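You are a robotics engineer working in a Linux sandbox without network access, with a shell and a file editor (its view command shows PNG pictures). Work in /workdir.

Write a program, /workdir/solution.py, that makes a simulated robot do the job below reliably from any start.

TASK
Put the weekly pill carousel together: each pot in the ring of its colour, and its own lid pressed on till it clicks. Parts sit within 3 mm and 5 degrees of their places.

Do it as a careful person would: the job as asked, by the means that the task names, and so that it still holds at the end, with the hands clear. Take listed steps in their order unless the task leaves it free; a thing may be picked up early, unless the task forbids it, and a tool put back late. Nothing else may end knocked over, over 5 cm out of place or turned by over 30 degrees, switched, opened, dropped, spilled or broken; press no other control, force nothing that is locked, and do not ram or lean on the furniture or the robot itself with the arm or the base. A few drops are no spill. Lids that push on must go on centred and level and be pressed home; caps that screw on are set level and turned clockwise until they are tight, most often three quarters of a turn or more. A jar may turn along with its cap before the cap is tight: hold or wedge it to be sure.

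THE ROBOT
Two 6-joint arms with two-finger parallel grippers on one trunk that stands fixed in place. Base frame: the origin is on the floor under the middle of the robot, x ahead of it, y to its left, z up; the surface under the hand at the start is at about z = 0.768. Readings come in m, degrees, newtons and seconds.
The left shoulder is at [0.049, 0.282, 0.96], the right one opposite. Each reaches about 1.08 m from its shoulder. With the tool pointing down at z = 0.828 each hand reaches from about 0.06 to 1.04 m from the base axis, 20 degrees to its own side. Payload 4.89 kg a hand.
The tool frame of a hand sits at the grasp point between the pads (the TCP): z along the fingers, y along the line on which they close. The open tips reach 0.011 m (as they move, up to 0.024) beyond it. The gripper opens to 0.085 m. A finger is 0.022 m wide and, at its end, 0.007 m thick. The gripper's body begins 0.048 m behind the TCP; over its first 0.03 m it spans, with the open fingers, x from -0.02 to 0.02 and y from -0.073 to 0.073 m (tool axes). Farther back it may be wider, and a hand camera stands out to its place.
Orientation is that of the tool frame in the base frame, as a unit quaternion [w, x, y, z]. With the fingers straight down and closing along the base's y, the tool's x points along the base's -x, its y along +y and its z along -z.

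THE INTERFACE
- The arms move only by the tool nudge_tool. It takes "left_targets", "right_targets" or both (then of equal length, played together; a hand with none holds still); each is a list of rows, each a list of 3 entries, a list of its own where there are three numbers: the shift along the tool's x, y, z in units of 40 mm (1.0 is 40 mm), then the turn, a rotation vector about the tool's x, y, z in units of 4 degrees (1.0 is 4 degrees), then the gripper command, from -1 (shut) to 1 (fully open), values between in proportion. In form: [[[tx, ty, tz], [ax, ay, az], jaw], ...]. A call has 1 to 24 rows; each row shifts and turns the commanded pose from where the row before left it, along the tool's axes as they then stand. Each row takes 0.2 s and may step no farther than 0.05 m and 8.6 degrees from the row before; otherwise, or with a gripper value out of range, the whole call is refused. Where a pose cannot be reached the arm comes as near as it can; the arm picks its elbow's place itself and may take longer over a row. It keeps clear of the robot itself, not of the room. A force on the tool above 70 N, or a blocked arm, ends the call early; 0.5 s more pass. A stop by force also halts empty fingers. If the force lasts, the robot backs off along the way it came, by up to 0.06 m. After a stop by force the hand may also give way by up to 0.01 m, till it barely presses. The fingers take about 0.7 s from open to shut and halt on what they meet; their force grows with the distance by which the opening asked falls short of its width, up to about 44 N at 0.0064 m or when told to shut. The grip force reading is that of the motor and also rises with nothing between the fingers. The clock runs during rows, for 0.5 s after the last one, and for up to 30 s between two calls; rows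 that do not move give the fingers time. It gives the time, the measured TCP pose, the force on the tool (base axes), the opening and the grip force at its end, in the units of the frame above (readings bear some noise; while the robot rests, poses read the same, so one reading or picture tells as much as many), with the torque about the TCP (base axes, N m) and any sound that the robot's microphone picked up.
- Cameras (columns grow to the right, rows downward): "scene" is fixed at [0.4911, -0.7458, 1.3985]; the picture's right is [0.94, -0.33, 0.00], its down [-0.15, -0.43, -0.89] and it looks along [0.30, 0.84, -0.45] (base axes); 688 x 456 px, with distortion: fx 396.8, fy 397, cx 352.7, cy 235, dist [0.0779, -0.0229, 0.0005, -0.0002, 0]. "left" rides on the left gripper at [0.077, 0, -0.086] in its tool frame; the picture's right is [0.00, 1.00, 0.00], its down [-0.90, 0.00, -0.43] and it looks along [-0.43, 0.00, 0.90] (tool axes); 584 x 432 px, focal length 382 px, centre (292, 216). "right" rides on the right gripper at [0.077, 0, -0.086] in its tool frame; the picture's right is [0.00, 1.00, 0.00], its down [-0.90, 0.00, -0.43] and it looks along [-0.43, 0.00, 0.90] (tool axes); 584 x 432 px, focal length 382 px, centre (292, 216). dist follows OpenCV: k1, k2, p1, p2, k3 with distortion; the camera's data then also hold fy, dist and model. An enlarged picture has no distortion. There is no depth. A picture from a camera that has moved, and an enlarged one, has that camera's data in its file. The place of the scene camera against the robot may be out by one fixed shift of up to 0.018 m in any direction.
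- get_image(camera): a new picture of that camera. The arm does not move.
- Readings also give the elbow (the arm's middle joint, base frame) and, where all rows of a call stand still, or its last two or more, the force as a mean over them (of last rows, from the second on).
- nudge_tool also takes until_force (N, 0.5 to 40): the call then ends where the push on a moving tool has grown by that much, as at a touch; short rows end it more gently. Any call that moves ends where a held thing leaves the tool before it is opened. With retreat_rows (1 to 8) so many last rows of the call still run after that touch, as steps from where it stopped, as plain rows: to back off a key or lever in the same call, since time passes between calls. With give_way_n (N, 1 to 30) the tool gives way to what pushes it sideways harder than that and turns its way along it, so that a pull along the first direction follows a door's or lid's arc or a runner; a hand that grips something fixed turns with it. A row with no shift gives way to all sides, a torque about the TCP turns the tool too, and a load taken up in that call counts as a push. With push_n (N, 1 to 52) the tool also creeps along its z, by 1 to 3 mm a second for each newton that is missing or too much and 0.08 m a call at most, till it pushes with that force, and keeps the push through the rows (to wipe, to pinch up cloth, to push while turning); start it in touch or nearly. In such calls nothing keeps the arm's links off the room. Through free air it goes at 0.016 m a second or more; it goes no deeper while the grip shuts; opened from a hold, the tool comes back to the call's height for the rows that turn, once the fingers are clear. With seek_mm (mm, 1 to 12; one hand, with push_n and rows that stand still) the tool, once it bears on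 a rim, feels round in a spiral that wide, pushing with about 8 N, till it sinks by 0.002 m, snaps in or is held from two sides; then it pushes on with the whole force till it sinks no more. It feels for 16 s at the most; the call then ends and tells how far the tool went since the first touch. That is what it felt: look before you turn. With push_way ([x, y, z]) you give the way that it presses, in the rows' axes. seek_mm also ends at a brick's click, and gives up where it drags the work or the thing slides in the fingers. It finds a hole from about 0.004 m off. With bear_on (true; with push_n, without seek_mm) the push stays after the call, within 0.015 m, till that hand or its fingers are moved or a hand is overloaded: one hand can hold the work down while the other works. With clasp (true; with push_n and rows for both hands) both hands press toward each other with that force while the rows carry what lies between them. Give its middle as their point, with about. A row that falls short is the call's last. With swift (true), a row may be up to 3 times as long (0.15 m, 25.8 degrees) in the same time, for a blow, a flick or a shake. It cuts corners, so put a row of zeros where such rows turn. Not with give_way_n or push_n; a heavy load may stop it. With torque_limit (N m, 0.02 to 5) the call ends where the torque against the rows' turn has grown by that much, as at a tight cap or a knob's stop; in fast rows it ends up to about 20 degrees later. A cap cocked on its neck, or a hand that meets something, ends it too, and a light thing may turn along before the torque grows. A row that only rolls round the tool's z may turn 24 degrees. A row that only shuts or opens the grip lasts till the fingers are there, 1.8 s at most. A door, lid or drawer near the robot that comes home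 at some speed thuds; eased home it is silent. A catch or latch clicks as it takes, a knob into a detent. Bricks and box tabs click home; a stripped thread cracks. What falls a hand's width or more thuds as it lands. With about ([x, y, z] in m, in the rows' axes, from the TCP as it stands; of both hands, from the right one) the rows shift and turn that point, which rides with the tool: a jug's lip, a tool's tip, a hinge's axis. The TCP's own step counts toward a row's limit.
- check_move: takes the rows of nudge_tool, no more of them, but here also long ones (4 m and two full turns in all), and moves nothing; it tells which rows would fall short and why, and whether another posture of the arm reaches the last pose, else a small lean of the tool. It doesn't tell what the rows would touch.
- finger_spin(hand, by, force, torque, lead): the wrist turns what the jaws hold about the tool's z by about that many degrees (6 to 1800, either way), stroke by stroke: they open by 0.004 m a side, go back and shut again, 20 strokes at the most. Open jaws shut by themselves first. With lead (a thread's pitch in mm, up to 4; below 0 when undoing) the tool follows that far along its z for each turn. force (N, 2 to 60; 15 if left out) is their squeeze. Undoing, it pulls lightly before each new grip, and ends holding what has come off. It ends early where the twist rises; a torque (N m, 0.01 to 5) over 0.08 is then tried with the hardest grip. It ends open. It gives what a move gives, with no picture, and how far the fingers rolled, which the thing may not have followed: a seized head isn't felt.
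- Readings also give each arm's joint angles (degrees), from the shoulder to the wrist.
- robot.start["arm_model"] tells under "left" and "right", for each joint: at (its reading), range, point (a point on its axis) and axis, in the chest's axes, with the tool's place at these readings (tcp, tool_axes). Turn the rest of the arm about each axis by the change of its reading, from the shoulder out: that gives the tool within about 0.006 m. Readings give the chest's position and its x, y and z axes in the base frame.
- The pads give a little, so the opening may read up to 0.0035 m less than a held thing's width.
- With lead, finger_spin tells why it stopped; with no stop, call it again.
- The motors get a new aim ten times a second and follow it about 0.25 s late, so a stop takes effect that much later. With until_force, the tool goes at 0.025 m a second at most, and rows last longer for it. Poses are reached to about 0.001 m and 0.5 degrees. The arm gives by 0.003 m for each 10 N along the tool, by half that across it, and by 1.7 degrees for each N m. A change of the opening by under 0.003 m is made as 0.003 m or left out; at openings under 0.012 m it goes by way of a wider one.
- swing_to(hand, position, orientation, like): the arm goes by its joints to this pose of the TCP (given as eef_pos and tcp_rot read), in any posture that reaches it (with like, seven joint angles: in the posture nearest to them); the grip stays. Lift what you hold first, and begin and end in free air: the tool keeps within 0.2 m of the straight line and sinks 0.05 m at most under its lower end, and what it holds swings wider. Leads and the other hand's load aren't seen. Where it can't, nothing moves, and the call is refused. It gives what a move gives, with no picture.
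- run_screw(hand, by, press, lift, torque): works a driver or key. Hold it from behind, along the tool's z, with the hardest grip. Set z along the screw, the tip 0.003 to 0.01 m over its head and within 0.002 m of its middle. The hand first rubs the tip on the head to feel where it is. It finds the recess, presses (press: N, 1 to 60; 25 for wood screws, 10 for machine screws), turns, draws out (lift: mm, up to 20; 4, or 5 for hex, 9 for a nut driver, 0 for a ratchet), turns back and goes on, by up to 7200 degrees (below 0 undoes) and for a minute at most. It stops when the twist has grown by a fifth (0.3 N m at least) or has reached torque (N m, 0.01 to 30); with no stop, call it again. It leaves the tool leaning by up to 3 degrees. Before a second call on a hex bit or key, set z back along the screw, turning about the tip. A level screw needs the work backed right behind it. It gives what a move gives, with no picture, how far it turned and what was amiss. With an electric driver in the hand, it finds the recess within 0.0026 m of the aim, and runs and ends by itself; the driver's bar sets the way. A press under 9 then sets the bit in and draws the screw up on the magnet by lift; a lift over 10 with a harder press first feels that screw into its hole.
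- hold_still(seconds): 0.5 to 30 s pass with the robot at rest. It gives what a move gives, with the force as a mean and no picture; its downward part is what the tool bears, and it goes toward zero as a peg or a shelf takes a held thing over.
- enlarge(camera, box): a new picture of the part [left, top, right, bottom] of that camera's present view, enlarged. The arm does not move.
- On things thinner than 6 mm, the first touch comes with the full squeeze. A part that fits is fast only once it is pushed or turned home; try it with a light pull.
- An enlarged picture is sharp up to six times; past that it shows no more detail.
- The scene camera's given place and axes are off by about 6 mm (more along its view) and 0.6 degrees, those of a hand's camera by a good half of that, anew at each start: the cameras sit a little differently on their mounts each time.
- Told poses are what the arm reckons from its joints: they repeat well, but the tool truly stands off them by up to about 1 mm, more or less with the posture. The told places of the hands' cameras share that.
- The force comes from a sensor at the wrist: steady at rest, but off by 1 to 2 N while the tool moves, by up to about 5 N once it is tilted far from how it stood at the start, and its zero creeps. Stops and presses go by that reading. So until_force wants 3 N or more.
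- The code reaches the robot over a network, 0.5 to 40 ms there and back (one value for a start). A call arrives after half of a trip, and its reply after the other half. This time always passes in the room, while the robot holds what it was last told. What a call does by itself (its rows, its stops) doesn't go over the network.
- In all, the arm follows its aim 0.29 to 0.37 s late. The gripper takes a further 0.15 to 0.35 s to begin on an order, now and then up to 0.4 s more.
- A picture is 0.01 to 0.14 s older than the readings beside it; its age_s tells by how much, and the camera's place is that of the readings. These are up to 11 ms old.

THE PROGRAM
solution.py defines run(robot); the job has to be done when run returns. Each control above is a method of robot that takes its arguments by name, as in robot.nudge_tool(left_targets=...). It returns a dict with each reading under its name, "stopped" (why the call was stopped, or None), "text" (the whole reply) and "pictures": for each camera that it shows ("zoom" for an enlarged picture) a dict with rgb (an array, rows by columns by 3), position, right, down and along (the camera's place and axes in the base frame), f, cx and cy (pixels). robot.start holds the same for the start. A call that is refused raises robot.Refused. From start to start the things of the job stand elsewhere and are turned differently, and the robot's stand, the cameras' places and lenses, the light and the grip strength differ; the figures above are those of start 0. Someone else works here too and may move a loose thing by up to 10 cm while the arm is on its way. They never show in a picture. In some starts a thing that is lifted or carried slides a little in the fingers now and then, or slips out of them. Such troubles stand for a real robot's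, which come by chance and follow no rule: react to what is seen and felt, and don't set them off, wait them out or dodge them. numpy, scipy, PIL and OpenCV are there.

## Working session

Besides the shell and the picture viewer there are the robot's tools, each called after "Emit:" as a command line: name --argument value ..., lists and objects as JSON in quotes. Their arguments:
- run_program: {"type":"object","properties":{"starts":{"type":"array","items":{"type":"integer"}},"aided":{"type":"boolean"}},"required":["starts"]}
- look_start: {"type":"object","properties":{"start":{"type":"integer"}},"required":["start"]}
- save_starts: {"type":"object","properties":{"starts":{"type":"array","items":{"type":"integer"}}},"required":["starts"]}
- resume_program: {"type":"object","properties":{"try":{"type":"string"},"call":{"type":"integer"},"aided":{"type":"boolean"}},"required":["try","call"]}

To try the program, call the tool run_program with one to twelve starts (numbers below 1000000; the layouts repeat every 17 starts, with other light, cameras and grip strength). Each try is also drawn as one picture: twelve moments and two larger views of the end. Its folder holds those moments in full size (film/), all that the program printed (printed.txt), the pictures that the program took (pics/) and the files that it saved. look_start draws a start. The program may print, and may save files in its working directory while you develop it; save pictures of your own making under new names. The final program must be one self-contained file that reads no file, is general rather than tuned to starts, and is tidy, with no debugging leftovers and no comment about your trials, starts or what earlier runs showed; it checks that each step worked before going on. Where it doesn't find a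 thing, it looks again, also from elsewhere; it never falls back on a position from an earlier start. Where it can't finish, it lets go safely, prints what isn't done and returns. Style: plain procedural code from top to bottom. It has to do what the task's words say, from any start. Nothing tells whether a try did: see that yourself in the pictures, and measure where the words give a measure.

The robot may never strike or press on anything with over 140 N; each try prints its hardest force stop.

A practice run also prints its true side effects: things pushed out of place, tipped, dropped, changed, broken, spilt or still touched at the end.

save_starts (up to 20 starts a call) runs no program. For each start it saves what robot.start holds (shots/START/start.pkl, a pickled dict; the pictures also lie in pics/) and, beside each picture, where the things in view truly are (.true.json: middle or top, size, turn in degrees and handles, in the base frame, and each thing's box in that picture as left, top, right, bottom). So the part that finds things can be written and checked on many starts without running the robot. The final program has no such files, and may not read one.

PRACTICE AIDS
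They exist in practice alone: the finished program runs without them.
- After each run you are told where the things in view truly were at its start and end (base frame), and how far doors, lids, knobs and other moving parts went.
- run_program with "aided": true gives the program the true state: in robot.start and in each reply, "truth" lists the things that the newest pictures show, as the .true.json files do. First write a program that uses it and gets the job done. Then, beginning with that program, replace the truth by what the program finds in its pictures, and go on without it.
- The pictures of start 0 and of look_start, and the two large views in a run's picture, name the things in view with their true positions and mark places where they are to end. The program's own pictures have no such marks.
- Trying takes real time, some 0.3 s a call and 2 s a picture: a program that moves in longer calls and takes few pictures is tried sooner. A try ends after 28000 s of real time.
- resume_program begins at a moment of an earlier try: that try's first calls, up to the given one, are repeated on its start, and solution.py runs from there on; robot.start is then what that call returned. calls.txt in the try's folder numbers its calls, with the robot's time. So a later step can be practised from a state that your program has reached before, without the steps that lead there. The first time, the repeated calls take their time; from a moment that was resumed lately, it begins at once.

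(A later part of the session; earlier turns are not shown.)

Emit:
run_program --starts '[204,205,206,207,208,209,210,211,212]'

```text
start 204: the program ran to its end; ended at 730 s after 435 calls; force stops 0; side effects: none; picture: runs/016_start204/film.png
truly, at the start (base frame, m): pill carousel base middle [0.789, 0.059, 0.774], turned -90.0 degrees; red pill pot middle [0.719, 0.269, 0.782], turned -90.0 degrees; orange pill pot middle [0.874, 0.218, 0.782], turned 174.0 degrees; yellow pill pot middle [0.88, 0.379, 0.782], turned 105.0 degrees; green pill pot middle [0.667, 0.199, 0.78], turned -3.0 degrees; blue pill pot middle [0.908, 0.313, 0.78], turned -38.0 degrees; purple pill pot middle [0.789, 0.199, 0.782], turned -90.0 degrees; pink pill pot middle [0.789, 0.269, 0.782], turned -90.0 degrees; red pot lid middle [0.728, -0.285, 0.767], turned 100.0 degrees; orange pot lid middle [0.72, -0.081, 0.769], turned -90.0 degrees; yellow pot lid middle [0.643, -0.126, 0.763], turned 53.0 degrees; green pot lid middle [0.845, -0.122, 0.769], turned 151.0 degrees; blue pot lid middle [0.742, -0.189, 0.769], turned -135.0 degrees; purple pot lid middle [0.887, -0.241, 0.769], turned 26.0 degrees; pink pot lid middle [0.636, -0.23, 0.763], turned 42.0 degrees; tablet middle [0.678, -0.367, 0.765], turned 0.0 degrees
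truly, at the end (base frame, m): pill carousel base middle [0.79, 0.058, 0.774], turned -90.0 degrees; red pill pot middle [0.847, 0.059, 0.79], turned -88.0 degrees; orange pill pot middle [0.826, 0.014, 0.79], turned -168.0 degrees; yellow pill pot middle [0.777, 0.002, 0.79], turned 51.0 degrees; green pill pot middle [0.738, 0.033, 0.79], turned -6.0 degrees; blue pill pot middle [0.737, 0.084, 0.79], turned -79.0 degrees; purple pill pot middle [0.776, 0.116, 0.79], turned -88.0 degrees; pink pill pot middle [0.825, 0.104, 0.79], turned -102.0 degrees; red pot lid middle [0.847, 0.059, 0.807], turned -116.0 degrees; orange pot lid middle [0.826, 0.014, 0.807], turned -69.0 degrees; yellow pot lid middle [0.777, 0.002, 0.807], turned 52.0 degrees; green pot lid middle [0.738, 0.033, 0.807], turned 105.0 degrees; blue pot lid middle [0.737, 0.084, 0.807], turned -87.0 degrees; purple pot lid middle [0.776, 0.116, 0.807], turned 65.0 degrees; pink pot lid middle [0.825, 0.104, 0.807], turned 21.0 degrees; tablet middle [0.678, -0.367, 0.765], turned 0.0 degrees
truly, parts that move: tablet dispenser dose button slides from 0 (shut) to 3 (open) mm: -0 at the start, -0 to -0 on the way, -0 at the end; hearing aid dryer start button slides from 0 (shut) to 3 (open) mm: -0 at the start, -0 to -0 on the way, -0 at the end; ultraviolet sanitiser start button slides from 0 (shut) to 3 (open) mm: -0 at the start, -0 to -0 on the way, -0 at the end; ultraviolet sanitiser lid turns from 0 (shut) to 105 (open) degrees: -0 at the start, -0 to -0 on the way, -0 at the end; sunday lid turns from 0 (shut) to 115 (open) degrees: -0 at the start, -0 to -0 on the way, -0 at the end
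Every pot is in its ring and every lid has clicked on.

start 205: the program ran to its end; ended at 743 s after 444 calls; force stops 0; side effects: none; picture: runs/016_start205/film.png
truly, at the start (base frame, m): pill carousel base middle [0.887, 0.079, 0.791], turned -9.0 degrees; red pill pot middle [0.775, 0.281, 0.799], turned -87.0 degrees; orange pill pot middle [0.919, 0.219, 0.799], turned -87.0 degrees; yellow pill pot middle [0.867, 0.414, 0.797], turned -76.0 degrees; green pill pot middle [0.724, 0.211, 0.796], turned 9.0 degrees; blue pill pot middle [0.953, 0.291, 0.799], turned 113.0 degrees; purple pill pot middle [0.849, 0.215, 0.799], turned -87.0 degrees; pink pill pot middle [0.845, 0.285, 0.799], turned -87.0 degrees; red pot lid middle [0.983, -0.231, 0.785], turned -128.0 degrees; orange pot lid middle [0.852, -0.062, 0.786], turned -170.0 degrees; yellow pot lid middle [0.87, -0.134, 0.786], turned -87.0 degrees; green pot lid middle [0.935, -0.06, 0.786], turned -87.0 degrees; blue pot lid middle [0.719, -0.118, 0.78], turned 47.0 degrees; purple pot lid middle [0.827, -0.222, 0.786], turned -82.0 degrees; pink pot lid middle [0.942, -0.161, 0.786], turned -104.0 degrees; tablet middle [0.769, -0.355, 0.781], turned 3.0 degrees
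truly, at the end (base frame, m): pill carousel base middle [0.886, 0.079, 0.791], turned -10.0 degrees; red pill pot middle [0.896, 0.136, 0.807], turned -87.0 degrees; orange pill pot middle [0.938, 0.107, 0.807], turned -88.0 degrees; yellow pill pot middle [0.94, 0.057, 0.807], turned 160.0 degrees; green pill pot middle [0.902, 0.023, 0.807], turned 18.0 degrees; blue pill pot middle [0.853, 0.032, 0.807], turned 94.0 degrees; purple pill pot middle [0.828, 0.076, 0.807], turned -146.0 degrees; pink pill pot middle [0.848, 0.123, 0.807], turned -84.0 degrees; red pot lid middle [0.896, 0.136, 0.824], turned -93.0 degrees; orange pot lid middle [0.938, 0.107, 0.824], turned 145.0 degrees; yellow pot lid middle [0.94, 0.057, 0.824], turned -158.0 degrees; green pot lid middle [0.902, 0.023, 0.824], turned -74.0 degrees; blue pot lid middle [0.853, 0.032, 0.824], turned 35.0 degrees; purple pot lid middle [0.828, 0.076, 0.824], turned 66.0 degrees; pink pot lid middle [0.848, 0.123, 0.824], turned -92.0 degrees; tablet middle [0.769, -0.355, 0.781], turned 3.0 degrees
truly, parts that move: sunday lid turns from 0 (shut) to 115 (open) degrees: -0 at the start, -0 to -0 on the way, -0 at the end; ultraviolet sanitiser start button slides from 0 (shut) to 3 (open) mm: -0 at the start, -0 to -0 on the way, -0 at the end; hearing aid dryer start button slides from 0 (shut) to 3 (open) mm: -0 at the start, -0 to -0 on the way, -0 at the end
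Every pot is in its ring and every lid has clicked on.

start 206: the program ran to its end; ended at 706 s after 456 calls; force stops 0; side effects: none; picture: runs/016_start206/film.png
truly, at the start (base frame, m): pill carousel base middle [0.741, -0.001, 0.778], turned -89.0 degrees; red pill pot middle [0.668, 0.208, 0.786], turned -89.0 degrees; orange pill pot middle [0.809, 0.14, 0.786], turned -89.0 degrees; yellow pill pot middle [0.777, 0.321, 0.786], turned 37.0 degrees; green pill pot middle [0.612, 0.071, 0.783], turned -13.0 degrees; blue pill pot middle [0.855, 0.222, 0.785], turned -38.0 degrees; purple pill pot middle [0.739, 0.139, 0.786], turned -89.0 degrees; pink pill pot middle [0.738, 0.209, 0.786], turned -89.0 degrees; red pot lid middle [0.838, -0.212, 0.773], turned -15.0 degrees; orange pot lid middle [0.668, -0.303, 0.773], turned -51.0 degrees; yellow pot lid middle [0.744, -0.211, 0.773], turned -89.0 degrees; green pot lid middle [0.813, -0.14, 0.773], turned -89.0 degrees; blue pot lid middle [0.638, -0.224, 0.773], turned -103.0 degrees; purple pot lid middle [0.81, -0.288, 0.773], turned -152.0 degrees; pink pot lid middle [0.743, -0.141, 0.773], turned -89.0 degrees; tablet middle [0.634, -0.427, 0.769], turned 1.0 degrees
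truly, at the end (base frame, m): pill carousel base middle [0.742, -0.001, 0.778], turned -89.0 degrees; red pill pot middle [0.799, 0.0, 0.794], turned -89.0 degrees; orange pill pot middle [0.779, -0.046, 0.794], turned -88.0 degrees; yellow pill pot middle [0.73, -0.058, 0.794], turned -33.0 degrees; green pill pot middle [0.69, -0.027, 0.794], turned -12.0 degrees; blue pill pot middle [0.689, 0.024, 0.794], turned -87.0 degrees; purple pill pot middle [0.728, 0.055, 0.794], turned -89.0 degrees; pink pill pot middle [0.777, 0.045, 0.794], turned -104.0 degrees; red pot lid middle [0.799, 0.0, 0.811], turned -69.0 degrees; orange pot lid middle [0.779, -0.046, 0.811], turned 62.0 degrees; yellow pot lid middle [0.73, -0.058, 0.811], turned -84.0 degrees; green pot lid middle [0.69, -0.027, 0.811], turned -130.0 degrees; blue pot lid middle [0.689, 0.024, 0.811], turned -54.0 degrees; purple pot lid middle [0.728, 0.055, 0.811], turned -100.0 degrees; pink pot lid middle [0.777, 0.045, 0.811], turned -110.0 degrees; tablet middle [0.634, -0.427, 0.769], turned 1.0 degrees
truly, parts that move: ultraviolet sanitiser start button slides from 0 (shut) to 3 (open) mm: -0 at the start, -0 to -0 on the way, -0 at the end; sunday lid turns from 0 (shut) to 115 (open) degrees: -0 at the start, -0 to -0 on the way, -0 at the end; monday lid turns from 0 (shut) to 115 (open) degrees: -0 at the start, -0 to -0 on the way, -0 at the end; hearing aid dryer start button slides from 0 (shut) to 3 (open) mm: -0 at the start, -0 to -0 on the way, -0 at the end; thursday lid turns from 0 (shut) to 115 (open) degrees: -0 at the start, -0 to -0 on the way, -0 at the end; wednesday lid turns from 0 (shut) to 115 (open) degrees: -0 at the start, -0 to -0 on the way, -0 at the end; ultraviolet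 sanitiser lid turns from 0 (shut) to 105 (open) degrees: -0 at the start, -0 to -0 on the way, -0 at the end; ultrasonic denture bath start button slides from 0 (shut) to 3 (open) mm: -0 at the start, -0 to -0 on the way, -0 at the end
red pot: it is not to be seen where it was
Every pot is in its ring and every lid has clicked on.

start 207: the program ran to its end; ended at 712 s after 436 calls; force stops 0; side effects: none; picture: runs/016_start207/film.png
truly, at the start (base frame, m): pill carousel base middle [0.733, 0.055, 0.776], turned -89.0 degrees; red pill pot middle [0.66, 0.264, 0.784], turned -89.0 degrees; orange pill pot middle [0.801, 0.196, 0.784], turned -89.0 degrees; yellow pill pot middle [0.787, 0.35, 0.784], turned 4.0 degrees; green pill pot middle [0.542, 0.145, 0.778], turned 146.0 degrees; blue pill pot middle [0.847, 0.295, 0.782], turned -115.0 degrees; purple pill pot middle [0.731, 0.195, 0.784], turned -89.0 degrees; pink pill pot middle [0.73, 0.265, 0.784], turned -89.0 degrees; red pot lid middle [0.805, -0.154, 0.771], turned -89.0 degrees; orange pot lid middle [0.639, -0.249, 0.771], turned 35.0 degrees; yellow pot lid middle [0.735, -0.155, 0.771], turned -89.0 degrees; green pot lid middle [0.833, -0.275, 0.769], turned 96.0 degrees; blue pot lid middle [0.713, -0.216, 0.771], turned 91.0 degrees; purple pot lid middle [0.673, -0.146, 0.771], turned -16.0 degrees; pink pot lid middle [0.734, -0.085, 0.771], turned -89.0 degrees; water jug middle [0.747, 0.498, 0.827], turned 21.0 degrees
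truly, at the end (base frame, m): pill carousel base middle [0.733, 0.055, 0.776], turned -89.0 degrees; red pill pot middle [0.791, 0.056, 0.792], turned -91.0 degrees; orange pill pot middle [0.77, 0.01, 0.792], turned -78.0 degrees; yellow pill pot middle [0.721, -0.001, 0.792], turned -55.0 degrees; green pill pot middle [0.682, 0.029, 0.792], turned 144.0 degrees; blue pill pot middle [0.68, 0.079, 0.792], turned -164.0 degrees; purple pill pot middle [0.72, 0.112, 0.792], turned -90.0 degrees; pink pill pot middle [0.769, 0.101, 0.792], turned -98.0 degrees; red pot lid middle [0.791, 0.056, 0.808], turned -154.0 degrees; orange pot lid middle [0.77, 0.01, 0.808], turned 110.0 degrees; yellow pot lid middle [0.721, -0.001, 0.808], turned -92.0 degrees; green pot lid middle [0.682, 0.029, 0.808], turned 113.0 degrees; blue pot lid middle [0.68, 0.079, 0.808], turned 138.0 degrees; purple pot lid middle [0.72, 0.112, 0.808], turned -13.0 degrees; pink pot lid middle [0.769, 0.101, 0.808], turned -116.0 degrees; water jug middle [0.747, 0.498, 0.827], turned 21.0 degrees
truly, parts that move: ultraviolet sanitiser start button slides from 0 (shut) to 3 (open) mm: -0 at the start, -0 to -0 on the way, -0 at the end; tablet dispenser dose button slides from 0 (shut) to 3 (open) mm: -0 at the start, -0 to -0 on the way, -0 at the end; hearing aid dryer start button slides from 0 (shut) to 3 (open) mm: -0 at the start, -0 to -0 on the way, -0 at the end; ultraviolet sanitiser lid turns from 0 (shut) to 105 (open) degrees: -0 at the start, -0 to -0 on the way, -0 at the end; sunday lid turns from 0 (shut) to 115 (open) degrees: -0 at the start, -0 to -0 on the way, -0 at the end
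Every pot is in its ring and every lid has clicked on.

start 208: the program ran to its end; ended at 774 s after 484 calls; force stops 0; side effects: none; picture: runs/016_start208/film.png
truly, at the start (base frame, m): pill carousel base middle [0.816, 0.029, 0.783], turned -85.0 degrees; red pill pot middle [0.726, 0.231, 0.791], turned -85.0 degrees; orange pill pot middle [0.872, 0.175, 0.791], turned -85.0 degrees; yellow pill pot middle [0.873, 0.326, 0.791], turned 1.0 degrees; green pill pot middle [0.733, 0.162, 0.791], turned -85.0 degrees; blue pill pot middle [0.866, 0.245, 0.791], turned -85.0 degrees; purple pill pot middle [0.803, 0.168, 0.791], turned -85.0 degrees; pink pill pot middle [0.796, 0.238, 0.791], turned -85.0 degrees; red pot lid middle [0.904, -0.206, 0.778], turned -79.0 degrees; orange pot lid middle [0.759, -0.117, 0.778], turned -85.0 degrees; yellow pot lid middle [0.805, -0.185, 0.778], turned -138.0 degrees; green pot lid middle [0.899, -0.104, 0.778], turned -85.0 degrees; blue pot lid middle [0.809, -0.259, 0.778], turned -146.0 degrees; purple pot lid middle [0.897, -0.287, 0.778], turned -79.0 degrees; pink pot lid middle [0.686, -0.244, 0.772], turned 110.0 degrees; tablet middle [0.744, -0.405, 0.774], turned 5.0 degrees
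truly, at the end (base frame, m): pill carousel base middle [0.817, 0.029, 0.783], turned -85.0 degrees; red pill pot middle [0.874, 0.035, 0.799], turned -84.0 degrees; orange pill pot middle [0.857, -0.012, 0.799], turned -67.0 degrees; yellow pill pot middle [0.809, -0.028, 0.799], turned -49.0 degrees; green pill pot middle [0.767, 0.0, 0.799], turned -90.0 degrees; blue pill pot middle [0.763, 0.05, 0.799], turned -88.0 degrees; purple pill pot middle [0.799, 0.085, 0.799], turned -84.0 degrees; pink pill pot middle [0.849, 0.078, 0.799], turned -90.0 degrees; red pot lid middle [0.874, 0.035, 0.816], turned -2.0 degrees; orange pot lid middle [0.857, -0.012, 0.816], turned -20.0 degrees; yellow pot lid middle [0.809, -0.028, 0.816], turned -139.0 degrees; green pot lid middle [0.767, 0.0, 0.816], turned -116.0 degrees; blue pot lid middle [0.763, 0.05, 0.816], turned -41.0 degrees; purple pot lid middle [0.799, 0.085, 0.816], turned -33.0 degrees; pink pot lid middle [0.849, 0.078, 0.816], turned 104.0 degrees; tablet middle [0.744, -0.405, 0.774], turned 5.0 degrees
truly, parts that move: sunday lid turns from 0 (shut) to 115 (open) degrees: -0 at the start, -0 to -0 on the way, -0 at the end; ultraviolet sanitiser start button slides from 0 (shut) to 3 (open) mm: -0 at the start, -0 to -0 on the way, -0 at the end; hearing aid dryer start button slides from 0 (shut) to 3 (open) mm: -0 at the start, -0 to -0 on the way, -0 at the end
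orange lid: stopped in row 10 (right hand): the held thing left the tool; the commanded pose is now the measured one
pink lid: stopped in row 12 (left hand): the held thing left the tool; the commanded pose is now the measured one
Every pot is in its ring and every lid has clicked on.

start 209: the program ran to its end; ended at 706 s after 438 calls; force stops 0; side effects: none; picture: runs/016_start209/film.png
truly, at the start (base frame, m): pill carousel base middle [0.737, -0.097, 0.776], turned -87.0 degrees; red pill pot middle [0.657, 0.11, 0.784], turned -87.0 degrees; orange pill pot middle [0.795, 0.057, 0.784], turned -142.0 degrees; yellow pill pot middle [0.752, 0.218, 0.784], turned 174.0 degrees; green pill pot middle [0.61, 0.043, 0.782], turned -92.0 degrees; blue pill pot middle [0.848, 0.188, 0.782], turned 128.0 degrees; purple pill pot middle [0.73, 0.043, 0.784], turned -87.0 degrees; pink pill pot middle [0.727, 0.113, 0.784], turned -87.0 degrees; red pot lid middle [0.711, -0.437, 0.77], turned 135.0 degrees; orange pot lid middle [0.598, -0.376, 0.766], turned -102.0 degrees; yellow pot lid middle [0.591, -0.304, 0.766], turned -100.0 degrees; green pot lid middle [0.849, -0.301, 0.772], turned 168.0 degrees; blue pot lid middle [0.706, -0.363, 0.772], turned 25.0 degrees; purple pot lid middle [0.823, -0.414, 0.772], turned 19.0 degrees; pink pot lid middle [0.671, -0.248, 0.772], turned -14.0 degrees; tablet middle [0.643, -0.526, 0.767], turned 3.0 degrees
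truly, at the end (base frame, m): pill carousel base middle [0.737, -0.096, 0.776], turned -88.0 degrees; red pill pot middle [0.795, -0.094, 0.792], turned -88.0 degrees; orange pill pot middle [0.775, -0.141, 0.792], turned -127.0 degrees; yellow pill pot middle [0.726, -0.153, 0.792], turned 105.0 degrees; green pill pot middle [0.686, -0.123, 0.792], turned -94.0 degrees; blue pill pot middle [0.684, -0.073, 0.792], turned 64.0 degrees; purple pill pot middle [0.722, -0.04, 0.792], turned -88.0 degrees; pink pill pot middle [0.772, -0.05, 0.792], turned -97.0 degrees; red pot lid middle [0.795, -0.094, 0.809], turned 158.0 degrees; orange pot lid middle [0.775, -0.141, 0.809], turned -77.0 degrees; yellow pot lid middle [0.726, -0.153, 0.809], turned -103.0 degrees; green pot lid middle [0.686, -0.123, 0.809], turned 139.0 degrees; blue pot lid middle [0.684, -0.073, 0.809], turned 77.0 degrees; purple pot lid middle [0.722, -0.04, 0.809], turned 69.0 degrees; pink pot lid middle [0.772, -0.05, 0.809], turned -38.0 degrees; tablet middle [0.643, -0.526, 0.767], turned 3.0 degrees
truly, parts that move: ultrasonic denture bath lid turns from 0 (shut) to 105 (open) degrees: -0 at the start, -0 to -0 on the way, -0 at the end; ultraviolet sanitiser lid turns from 0 (shut) to 105 (open) degrees: -0 at the start, -0 to -0 on the way, -0 at the end; ultraviolet sanitiser start button slides from 0 (shut) to 3 (open) mm: -0 at the start, -0 to -0 on the way, -0 at the end; hearing aid dryer start button slides from 0 (shut) to 3 (open) mm: -0 at the start, -0 to -0 on the way, -0 at the end; sunday lid turns from 0 (shut) to 115 (open) degrees: -0 at the start, -0 to -0 on the way, -0 at the end
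Every pot is in its ring and every lid has clicked on.

start 210: the program ran to its end; ended at 808 s after 487 calls; force stops 0; side effects: none; picture: runs/016_start210/film.png
truly, at the start (base frame, m): pill carousel base middle [0.796, -0.051, 0.783], turned -87.0 degrees; red pill pot middle [0.716, 0.155, 0.791], turned -87.0 degrees; orange pill pot middle [0.859, 0.092, 0.791], turned -87.0 degrees; yellow pill pot middle [0.848, 0.243, 0.791], turned -168.0 degrees; green pill pot middle [0.69, 0.094, 0.791], turned -82.0 degrees; blue pill pot middle [0.856, 0.162, 0.791], turned -87.0 degrees; purple pill pot middle [0.789, 0.089, 0.791], turned -87.0 degrees; pink pill pot middle [0.786, 0.159, 0.791], turned -87.0 degrees; red pot lid middle [0.876, -0.257, 0.778], turned -87.0 degrees; orange pot lid middle [0.699, -0.355, 0.777], turned 166.0 degrees; yellow pot lid middle [0.873, -0.326, 0.778], turned -51.0 degrees; green pot lid middle [0.873, -0.187, 0.778], turned -87.0 degrees; blue pot lid middle [0.702, -0.279, 0.778], turned -142.0 degrees; purple pot lid middle [0.767, -0.342, 0.778], turned 97.0 degrees; pink pot lid middle [0.79, -0.264, 0.778], turned -25.0 degrees; water jug middle [0.772, 0.395, 0.834], turned 23.0 degrees
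truly, at the end (base frame, m): pill carousel base middle [0.776, -0.098, 0.783], turned -88.0 degrees; red pill pot middle [0.834, -0.096, 0.799], turned -88.0 degrees; orange pill pot middle [0.814, -0.143, 0.799], turned -68.0 degrees; yellow pill pot middle [0.766, -0.155, 0.799], turned 144.0 degrees; green pill pot middle [0.725, -0.125, 0.799], turned -79.0 degrees; blue pill pot middle [0.723, -0.076, 0.799], turned -132.0 degrees; purple pill pot middle [0.761, -0.042, 0.799], turned -85.0 degrees; pink pill pot middle [0.81, -0.052, 0.799], turned -99.0 degrees; red pot lid middle [0.834, -0.096, 0.815], turned -147.0 degrees; orange pot lid middle [0.814, -0.143, 0.815], turned -52.0 degrees; yellow pot lid middle [0.766, -0.155, 0.815], turned -11.0 degrees; green pot lid middle [0.725, -0.125, 0.815], turned -123.0 degrees; blue pot lid middle [0.723, -0.076, 0.815], turned -88.0 degrees; purple pot lid middle [0.761, -0.042, 0.815], turned 177.0 degrees; pink pot lid middle [0.81, -0.052, 0.815], turned -50.0 degrees; water jug middle [0.772, 0.395, 0.834], turned 23.0 degrees
truly, parts that move: ultraviolet sanitiser start button slides from 0 (shut) to 3 (open) mm: -0 at the start, -0 to -0 on the way, -0 at the end; sunday lid turns from 0 (shut) to 115 (open) degrees: -0 at the start, -0 to -0 on the way, -0 at the end; hearing aid dryer start button slides from 0 (shut) to 3 (open) mm: -0 at the start, -0 to -0 on the way, -0 at the end
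orange pot: it cannot be put there as it is held
Every pot is in its ring and every lid has clicked on.

start 211: the program ran to its end; ended at 735 s after 440 calls; force stops 0; side effects: none; picture: runs/016_start211/film.png
truly, at the start (base frame, m): pill carousel base middle [0.733, 0.126, 0.786], turned -86.0 degrees; red pill pot middle [0.647, 0.33, 0.794], turned -86.0 degrees; orange pill pot middle [0.667, 0.277, 0.794], turned 16.0 degrees; yellow pill pot middle [0.77, 0.402, 0.794], turned 9.0 degrees; green pill pot middle [0.58, 0.276, 0.788], turned -98.0 degrees; blue pill pot middle [0.832, 0.408, 0.792], turned 63.0 degrees; purple pill pot middle [0.722, 0.266, 0.794], turned -86.0 degrees; pink pill pot middle [0.717, 0.335, 0.794], turned -86.0 degrees; red pot lid middle [0.803, -0.05, 0.782], turned 180.0 degrees; orange pot lid middle [0.666, -0.18, 0.782], turned 152.0 degrees; yellow pot lid middle [0.863, -0.191, 0.779], turned 154.0 degrees; green pot lid middle [0.595, -0.092, 0.776], turned 142.0 degrees; blue pot lid middle [0.679, -0.089, 0.782], turned -86.0 degrees; purple pot lid middle [0.736, -0.162, 0.782], turned 76.0 degrees; pink pot lid middle [0.743, -0.013, 0.782], turned -86.0 degrees; water jug middle [0.718, 0.569, 0.838], turned 24.0 degrees
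truly, at the end (base frame, m): pill carousel base middle [0.734, 0.126, 0.786], turned -86.0 degrees; red pill pot middle [0.791, 0.131, 0.802], turned -78.0 degrees; orange pill pot middle [0.773, 0.084, 0.802], turned 32.0 degrees; yellow pill pot middle [0.725, 0.069, 0.802], turned -47.0 degrees; green pill pot middle [0.683, 0.098, 0.802], turned -102.0 degrees; blue pill pot middle [0.68, 0.148, 0.802], turned -12.0 degrees; purple pill pot middle [0.717, 0.182, 0.802], turned -86.0 degrees; pink pill pot middle [0.767, 0.174, 0.802], turned -92.0 degrees; red pot lid middle [0.791, 0.131, 0.819], turned -113.0 degrees; orange pot lid middle [0.773, 0.084, 0.819], turned -115.0 degrees; yellow pot lid middle [0.725, 0.069, 0.819], turned -162.0 degrees; green pot lid middle [0.683, 0.098, 0.819], turned 102.0 degrees; blue pot lid middle [0.68, 0.148, 0.819], turned -34.0 degrees; purple pot lid middle [0.717, 0.182, 0.819], turned 128.0 degrees; pink pot lid middle [0.767, 0.174, 0.819], turned -109.0 degrees; water jug middle [0.718, 0.569, 0.838], turned 24.0 degrees
truly, parts that move: ultraviolet sanitiser start button slides from 0 (shut) to 3 (open) mm: -0 at the start, -0 to -0 on the way, -0 at the end; tablet dispenser dose button slides from 0 (shut) to 3 (open) mm: -0 at the start, -0 to -0 on the way, -0 at the end; sunday lid turns from 0 (shut) to 115 (open) degrees: -0 at the start, -0 to -0 on the way, -0 at the end; ultraviolet sanitiser lid turns from 0 (shut) to 105 (open) degrees: -0 at the start, -0 to -0 on the way, -0 at the end; hearing aid dryer start button slides from 0 (shut) to 3 (open) mm: -0 at the start, -0 to -0 on the way, -0 at the end
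Every pot is in its ring and every lid has clicked on.

start 212: the program ran to its end; ended at 727 s after 440 calls; force stops 0; side effects: none; picture: runs/016_start212/film.png
truly, at the start (base frame, m): pill carousel base middle [0.87, -0.061, 0.772], turned -97.0 degrees; red pill pot middle [0.825, 0.156, 0.78], turned -97.0 degrees; orange pill pot middle [0.956, 0.07, 0.78], turned -97.0 degrees; yellow pill pot middle [0.943, 0.239, 0.78], turned -23.0 degrees; green pill pot middle [0.737, 0.127, 0.774], turned 2.0 degrees; blue pill pot middle [0.964, 0.14, 0.78], turned -97.0 degrees; purple pill pot middle [0.856, 0.095, 0.78], turned -69.0 degrees; pink pill pot middle [1.022, 0.172, 0.777], turned 85.0 degrees; red pot lid middle [0.925, -0.285, 0.767], turned 92.0 degrees; orange pot lid middle [0.782, -0.281, 0.767], turned 177.0 degrees; yellow pot lid middle [0.845, -0.269, 0.767], turned -97.0 degrees; green pot lid middle [0.923, -0.208, 0.767], turned -97.0 degrees; blue pot lid middle [0.88, -0.352, 0.767], turned 131.0 degrees; purple pot lid middle [0.703, -0.24, 0.761], turned -75.0 degrees; pink pot lid middle [0.796, -0.347, 0.767], turned -35.0 degrees; tablet middle [0.707, -0.469, 0.763], turned -7.0 degrees
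truly, at the end (base frame, m): pill carousel base middle [0.87, -0.06, 0.772], turned -97.0 degrees; red pill pot middle [0.928, -0.067, 0.788], turned -115.0 degrees; orange pill pot middle [0.901, -0.109, 0.788], turned -91.0 degrees; yellow pill pot middle [0.851, -0.114, 0.788], turned -100.0 degrees; green pill pot middle [0.815, -0.079, 0.788], turned -1.0 degrees; blue pill pot middle [0.82, -0.029, 0.788], turned -49.0 degrees; purple pill pot middle [0.863, -0.002, 0.788], turned -69.0 degrees; pink pill pot middle [0.911, -0.02, 0.788], turned 51.0 degrees; red pot lid middle [0.928, -0.067, 0.805], turned -177.0 degrees; orange pot lid middle [0.901, -0.109, 0.805], turned -155.0 degrees; yellow pot lid middle [0.851, -0.114, 0.805], turned -99.0 degrees; green pot lid middle [0.815, -0.079, 0.805], turned -145.0 degrees; blue pot lid middle [0.82, -0.029, 0.805], turned -128.0 degrees; purple pot lid middle [0.863, -0.002, 0.805], turned -77.0 degrees; pink pot lid middle [0.911, -0.02, 0.805], turned 2.0 degrees; tablet middle [0.707, -0.469, 0.763], turned -7.0 degrees
truly, parts that move: sunday lid turns from 0 (shut) to 115 (open) degrees: -0 at the start, -0 to -0 on the way, -0 at the end; ultraviolet sanitiser start button slides from 0 (shut) to 3 (open) mm: -0 at the start, -0 to -0 on the way, -0 at the end; ultraviolet sanitiser lid turns from 0 (shut) to 105 (open) degrees: -0 at the start, -0 to -0 on the way, -0 at the end; hearing aid dryer start button slides from 0 (shut) to 3 (open) mm: -0 at the start, -0 to -0 on the way, -0 at the end
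Every pot is in its ring and every lid has clicked on.
```

```bash
cd /workdir && cmp core.py solution.py && echo same; ls runs | tail -12; ls runs/016_start210; cat runs/016_start210/printed.txt; wc -l solution.py
```

```text
same
015_start28
015_start29
015_start31
016_start204
016_start205
016_start206
016_start207
016_start208
016_start209
016_start210
016_start211
016_start212
calls.txt
film
film.png
pics
printed.txt
solution.py
orange pot: it cannot be put there as it is held
Every pot is in its ring and every lid has clicked on.
1256 solution.py
```

View /workdir/runs/016_start210/film.png

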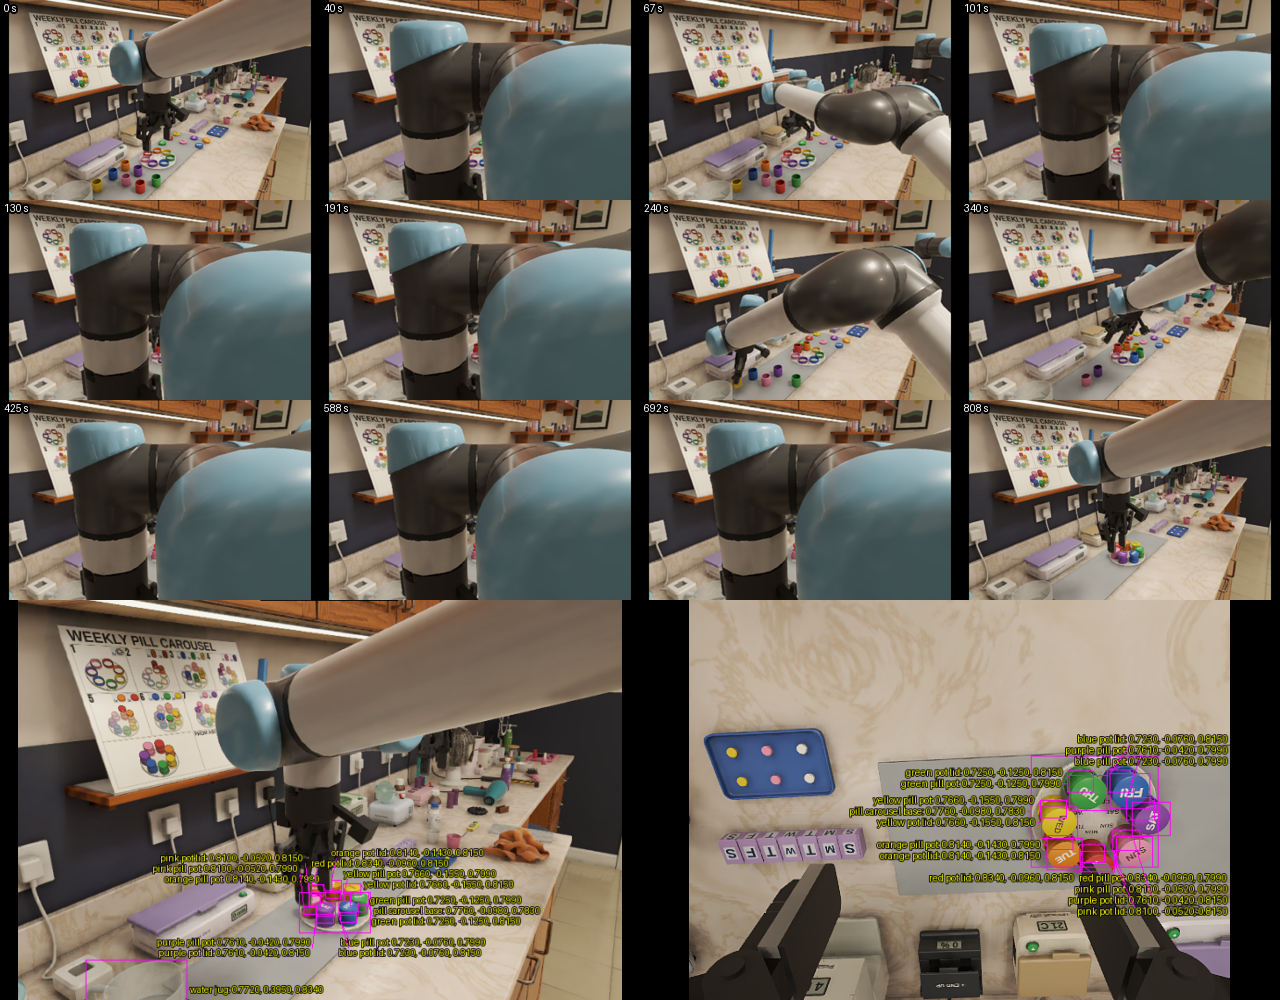

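```bash
cd /workdir && head -c 5000 runs/016_start210/calls.txt; echo; ls runs/016_start210/pics | grep png | head -60; ls runs/016_start210/film
```

```text
1 2.6 s nudge_tool
2 4.7 s nudge_tool
3 4.7 s get_image
4 6.8 s nudge_tool
5 6.8 s get_image
6 9.2 s nudge_tool
7 9.2 s get_image
8 11.3 s nudge_tool
9 11.3 s get_image
10 14.8 s nudge_tool
11 17.0 s nudge_tool
12 17.0 s get_image
13 19.1 s nudge_tool
14 19.1 s get_image
15 21.4 s nudge_tool
16 21.4 s get_image
17 23.5 s nudge_tool
18 23.5 s get_image
19 26.1 s nudge_tool
20 26.1 s get_image
21 29.5 s nudge_tool
22 29.5 s get_image
23 32.0 s nudge_tool
24 32.0 s get_image
25 34.7 s nudge_tool
26 34.8 s get_image
27 37.5 s nudge_tool
28 37.5 s get_image
29 40.0 s nudge_tool
30 40.0 s get_image
31 43.3 s nudge_tool
32 43.4 s get_image
33 48.1 s nudge_tool
34 52.7 s nudge_tool
35 52.8 s get_image
36 56.1 s nudge_tool
37 56.1 s get_image
38 58.6 s nudge_tool
39 58.6 s get_image
40 61.4 s nudge_tool
41 61.4 s get_image
42 64.1 s nudge_tool
43 64.1 s get_image
44 66.6 s nudge_tool
45 66.7 s get_image
46 70.0 s nudge_tool
47 70.0 s get_image
48 72.2 s nudge_tool
49 72.3 s get_image
50 75.6 s nudge_tool
51 75.6 s get_image
52 78.1 s nudge_tool
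53 78.2 s get_image
54 80.9 s nudge_tool
55 80.9 s get_image
56 83.4 s nudge_tool
57 83.4 s get_image
58 86.0 s nudge_tool
59 86.0 s get_image
60 89.3 s nudge_tool
61 89.3 s get_image
62 95.6 s nudge_tool
63 95.6 s get_image
64 97.7 s nudge_tool
65 97.7 s get_image
66 101.3 s nudge_tool
67 107.1 s nudge_tool
68 107.2 s get_image
69 108.5 s nudge_tool
70 110.3 s nudge_tool
71 113.2 s nudge_tool
72 115.0 s nudge_tool
73 116.2 s nudge_tool
74 116.3 s get_image
75 122.0 s nudge_tool
76 122.8 s nudge_tool
77 122.8 s get_image
78 123.7 s nudge_tool
79 126.0 s nudge_tool
80 130.5 s nudge_tool
81 131.9 s nudge_tool
82 133.3 s nudge_tool
83 134.6 s nudge_tool
84 134.6 s get_image
85 139.1 s nudge_tool
86 144.0 s nudge_tool
87 144.1 s get_image
88 147.0 s nudge_tool
89 147.0 s get_image
90 149.9 s nudge_tool
91 149.9 s get_image
92 151.3 s nudge_tool
93 153.1 s nudge_tool
94 155.9 s nudge_tool
95 157.8 s nudge_tool
96 158.7 s nudge_tool
97 159.7 s nudge_tool
98 159.7 s get_image
99 161.0 s nudge_tool
100 163.8 s nudge_tool
101 169.0 s nudge_tool
102 170.4 s nudge_tool
103 171.8 s nudge_tool
104 172.7 s nudge_tool
105 175.1 s nudge_tool
106 175.1 s get_image
107 177.2 s nudge_tool
108 177.2 s get_image
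109 181.2 s nudge_tool
110 185.4 s nudge_tool
111 185.4 s get_image
112 186.8 s nudge_tool
113 188.6 s nudge_tool
114 191.4 s nudge_tool
115 193.3 s nudge_tool
116 194.5 s nudge_tool
117 194.5 s get_image
118 200.2 s nudge_tool
119 201.0 s nudge_tool
120 201.0 s get_image
121 201.9 s nudge_tool
122 204.4 s nudge_tool
123 209.1 s nudge_tool
124 210.7 s nudge_tool
125 212.2 s nudge_tool
126 213.4 s nudge_tool
127 213.4 s get_image
128 217.7 s nudge_tool
129 221.5 s nudge_tool
130 221.6 s get_image
131 223.8 s nudge_tool
132 223.8 s get_image
133 227.1 s nudge_tool
134 231.3 s nudge_tool
135 231.3 s get_image
136 232.6 s nudge_tool
137 234.5 s nudge_tool
138 237.3 s nudge_tool
139 238.9 s nudge_tool
140 240.3 s nudge_tool
141 240.3 s get_image
142 243.7 s nudge_tool
143 249.2 s nudge_tool
144 252.9 s nudge_tool
145 252.9 s get_image
146 253.8 s nudge_tool
147 255.9 s nudge_tool
148 260.3 s nudge_tool
149 261.9 s nudge_tool
150 263.4 s nudge_tool
151 265.0 s nudge_tool
152 265.1 s get_image
153 268.0 s nudge_tool
154 268.0 s get_image
155 270.1 s nudge_tool
156 270.1 s get_image
157 272.9 s nudge_tool
158 272.9 s get_image
159 274.2 s nudge_tool
160 276.1 s nudge_tool
161 278.9 s nudge_tool
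162 280.7 s nudge_tool
163 282.0 s nudge_tool
164 282.0 s get_image
165 287.7 s nudge_tool
166 287.7 s get_image
167 288.6 s nudge_tool
168 290.9 s nudge_tool
169 295.8 s nudge_tool
170 297.4 s nudge_tool
171 298.9 s nudge_tool
172 300.1 s nudge_tool
173 300.1 s get_image
174 302.9 s nudge_tool
175 302.9 s get_image
176 304.9 s nudge_tool
177 305.0 s get_image
178 307.6 s nudge_tool
179 307.7 s get_image
180 309.0 s nudge_tool
181 310.8 s nudge_tool
182 313.6 s nudge_tool
183 315.3 s nudge_tool
184 316.1 s nudge_tool
185 317.2 s nudge_tool
186 317.2 s get_image
187 323.0 s nudge_tool
188 324.8 s nudge_tool
189 324.8 s get_image
190 325.7 s nudge_tool
191 328.0 s nudge_tool
192 332.6 s nudge_tool
193 334.2 s nudge_tool
194 335.6 s nudge_tool
195 337.1 s nudge_tool
196 337.1 s get_image
197 340.2 s nudge_tool
198 340.2 s get_image
199 342.3 s nudge_tool
200 342.3 s get_image
201 345.0 s nudge_tool
202 345.0 s get_image
203 346.3 s nudge_tool
204 348.1 s nudge_tool
205 351.0 s nudge_tool
206 352.6 s nudge_tool
207 353.9 s nudge_tool
208 353.9 s get_image
209 355.7 s nudge_tool
210 359.1 s nudge_tool
211 361.5 s nudge_tool
212 361.6 s get_image
213 362.5 s nudge_tool
214 364.7 s nudge_tool
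215 369.6 s nudge_tool
216 371.3 s nudge_tool
217 372.7 s nudge_tool
218 374.0 s nudge_tool
219 374.0 s get_image
220 376.5 s nudge_tool
221 376.5 s get_image
222 378.6 s nudge_tool
223 378.6 s get_image
224 381.4 s nudge_tool
225 381.5 s get_image
226 382.8 s nudge_tool
227 384.6 s nudge_tool
228 387.5 s nudge_tool
229 389.
000_left.png
000_right.png
000_scene.png
003_left.png
006_left.png
008_left.png
010_left.png
014_right.png
016_right.png
019_right.png
021_right.png
023_right.png
026_right.png
028_right.png
031_right.png
033_right.png
036_right.png
038_right.png
042_left.png
045_left.png
047_left.png
050_left.png
052_left.png
055_left.png
057_left.png
060_left.png
062_left.png
065_left.png
067_left.png
070_left.png
072_left.png
075_left.png
078_left.png
080_left.png
085_right.png
092_right.png
096_right.png
104_right.png
108_left.png
111_left.png
113_left.png
121_left.png
130_left.png
132_left.png
136_right.png
143_right.png
146_right.png
155_right.png
158_left.png
160_left.png
164_left.png
171_left.png
175_left.png
183_left.png
186_left.png
188_left.png
190_left.png
196_left.png
199_left.png
206_left.png
00_0s.png
01_40s.png
02_67s.png
03_101s.png
04_130s.png
05_191s.png
06_240s.png
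07_340s.png
08_425s.png
09_588s.png
10_692s.png
11_808s.png
```

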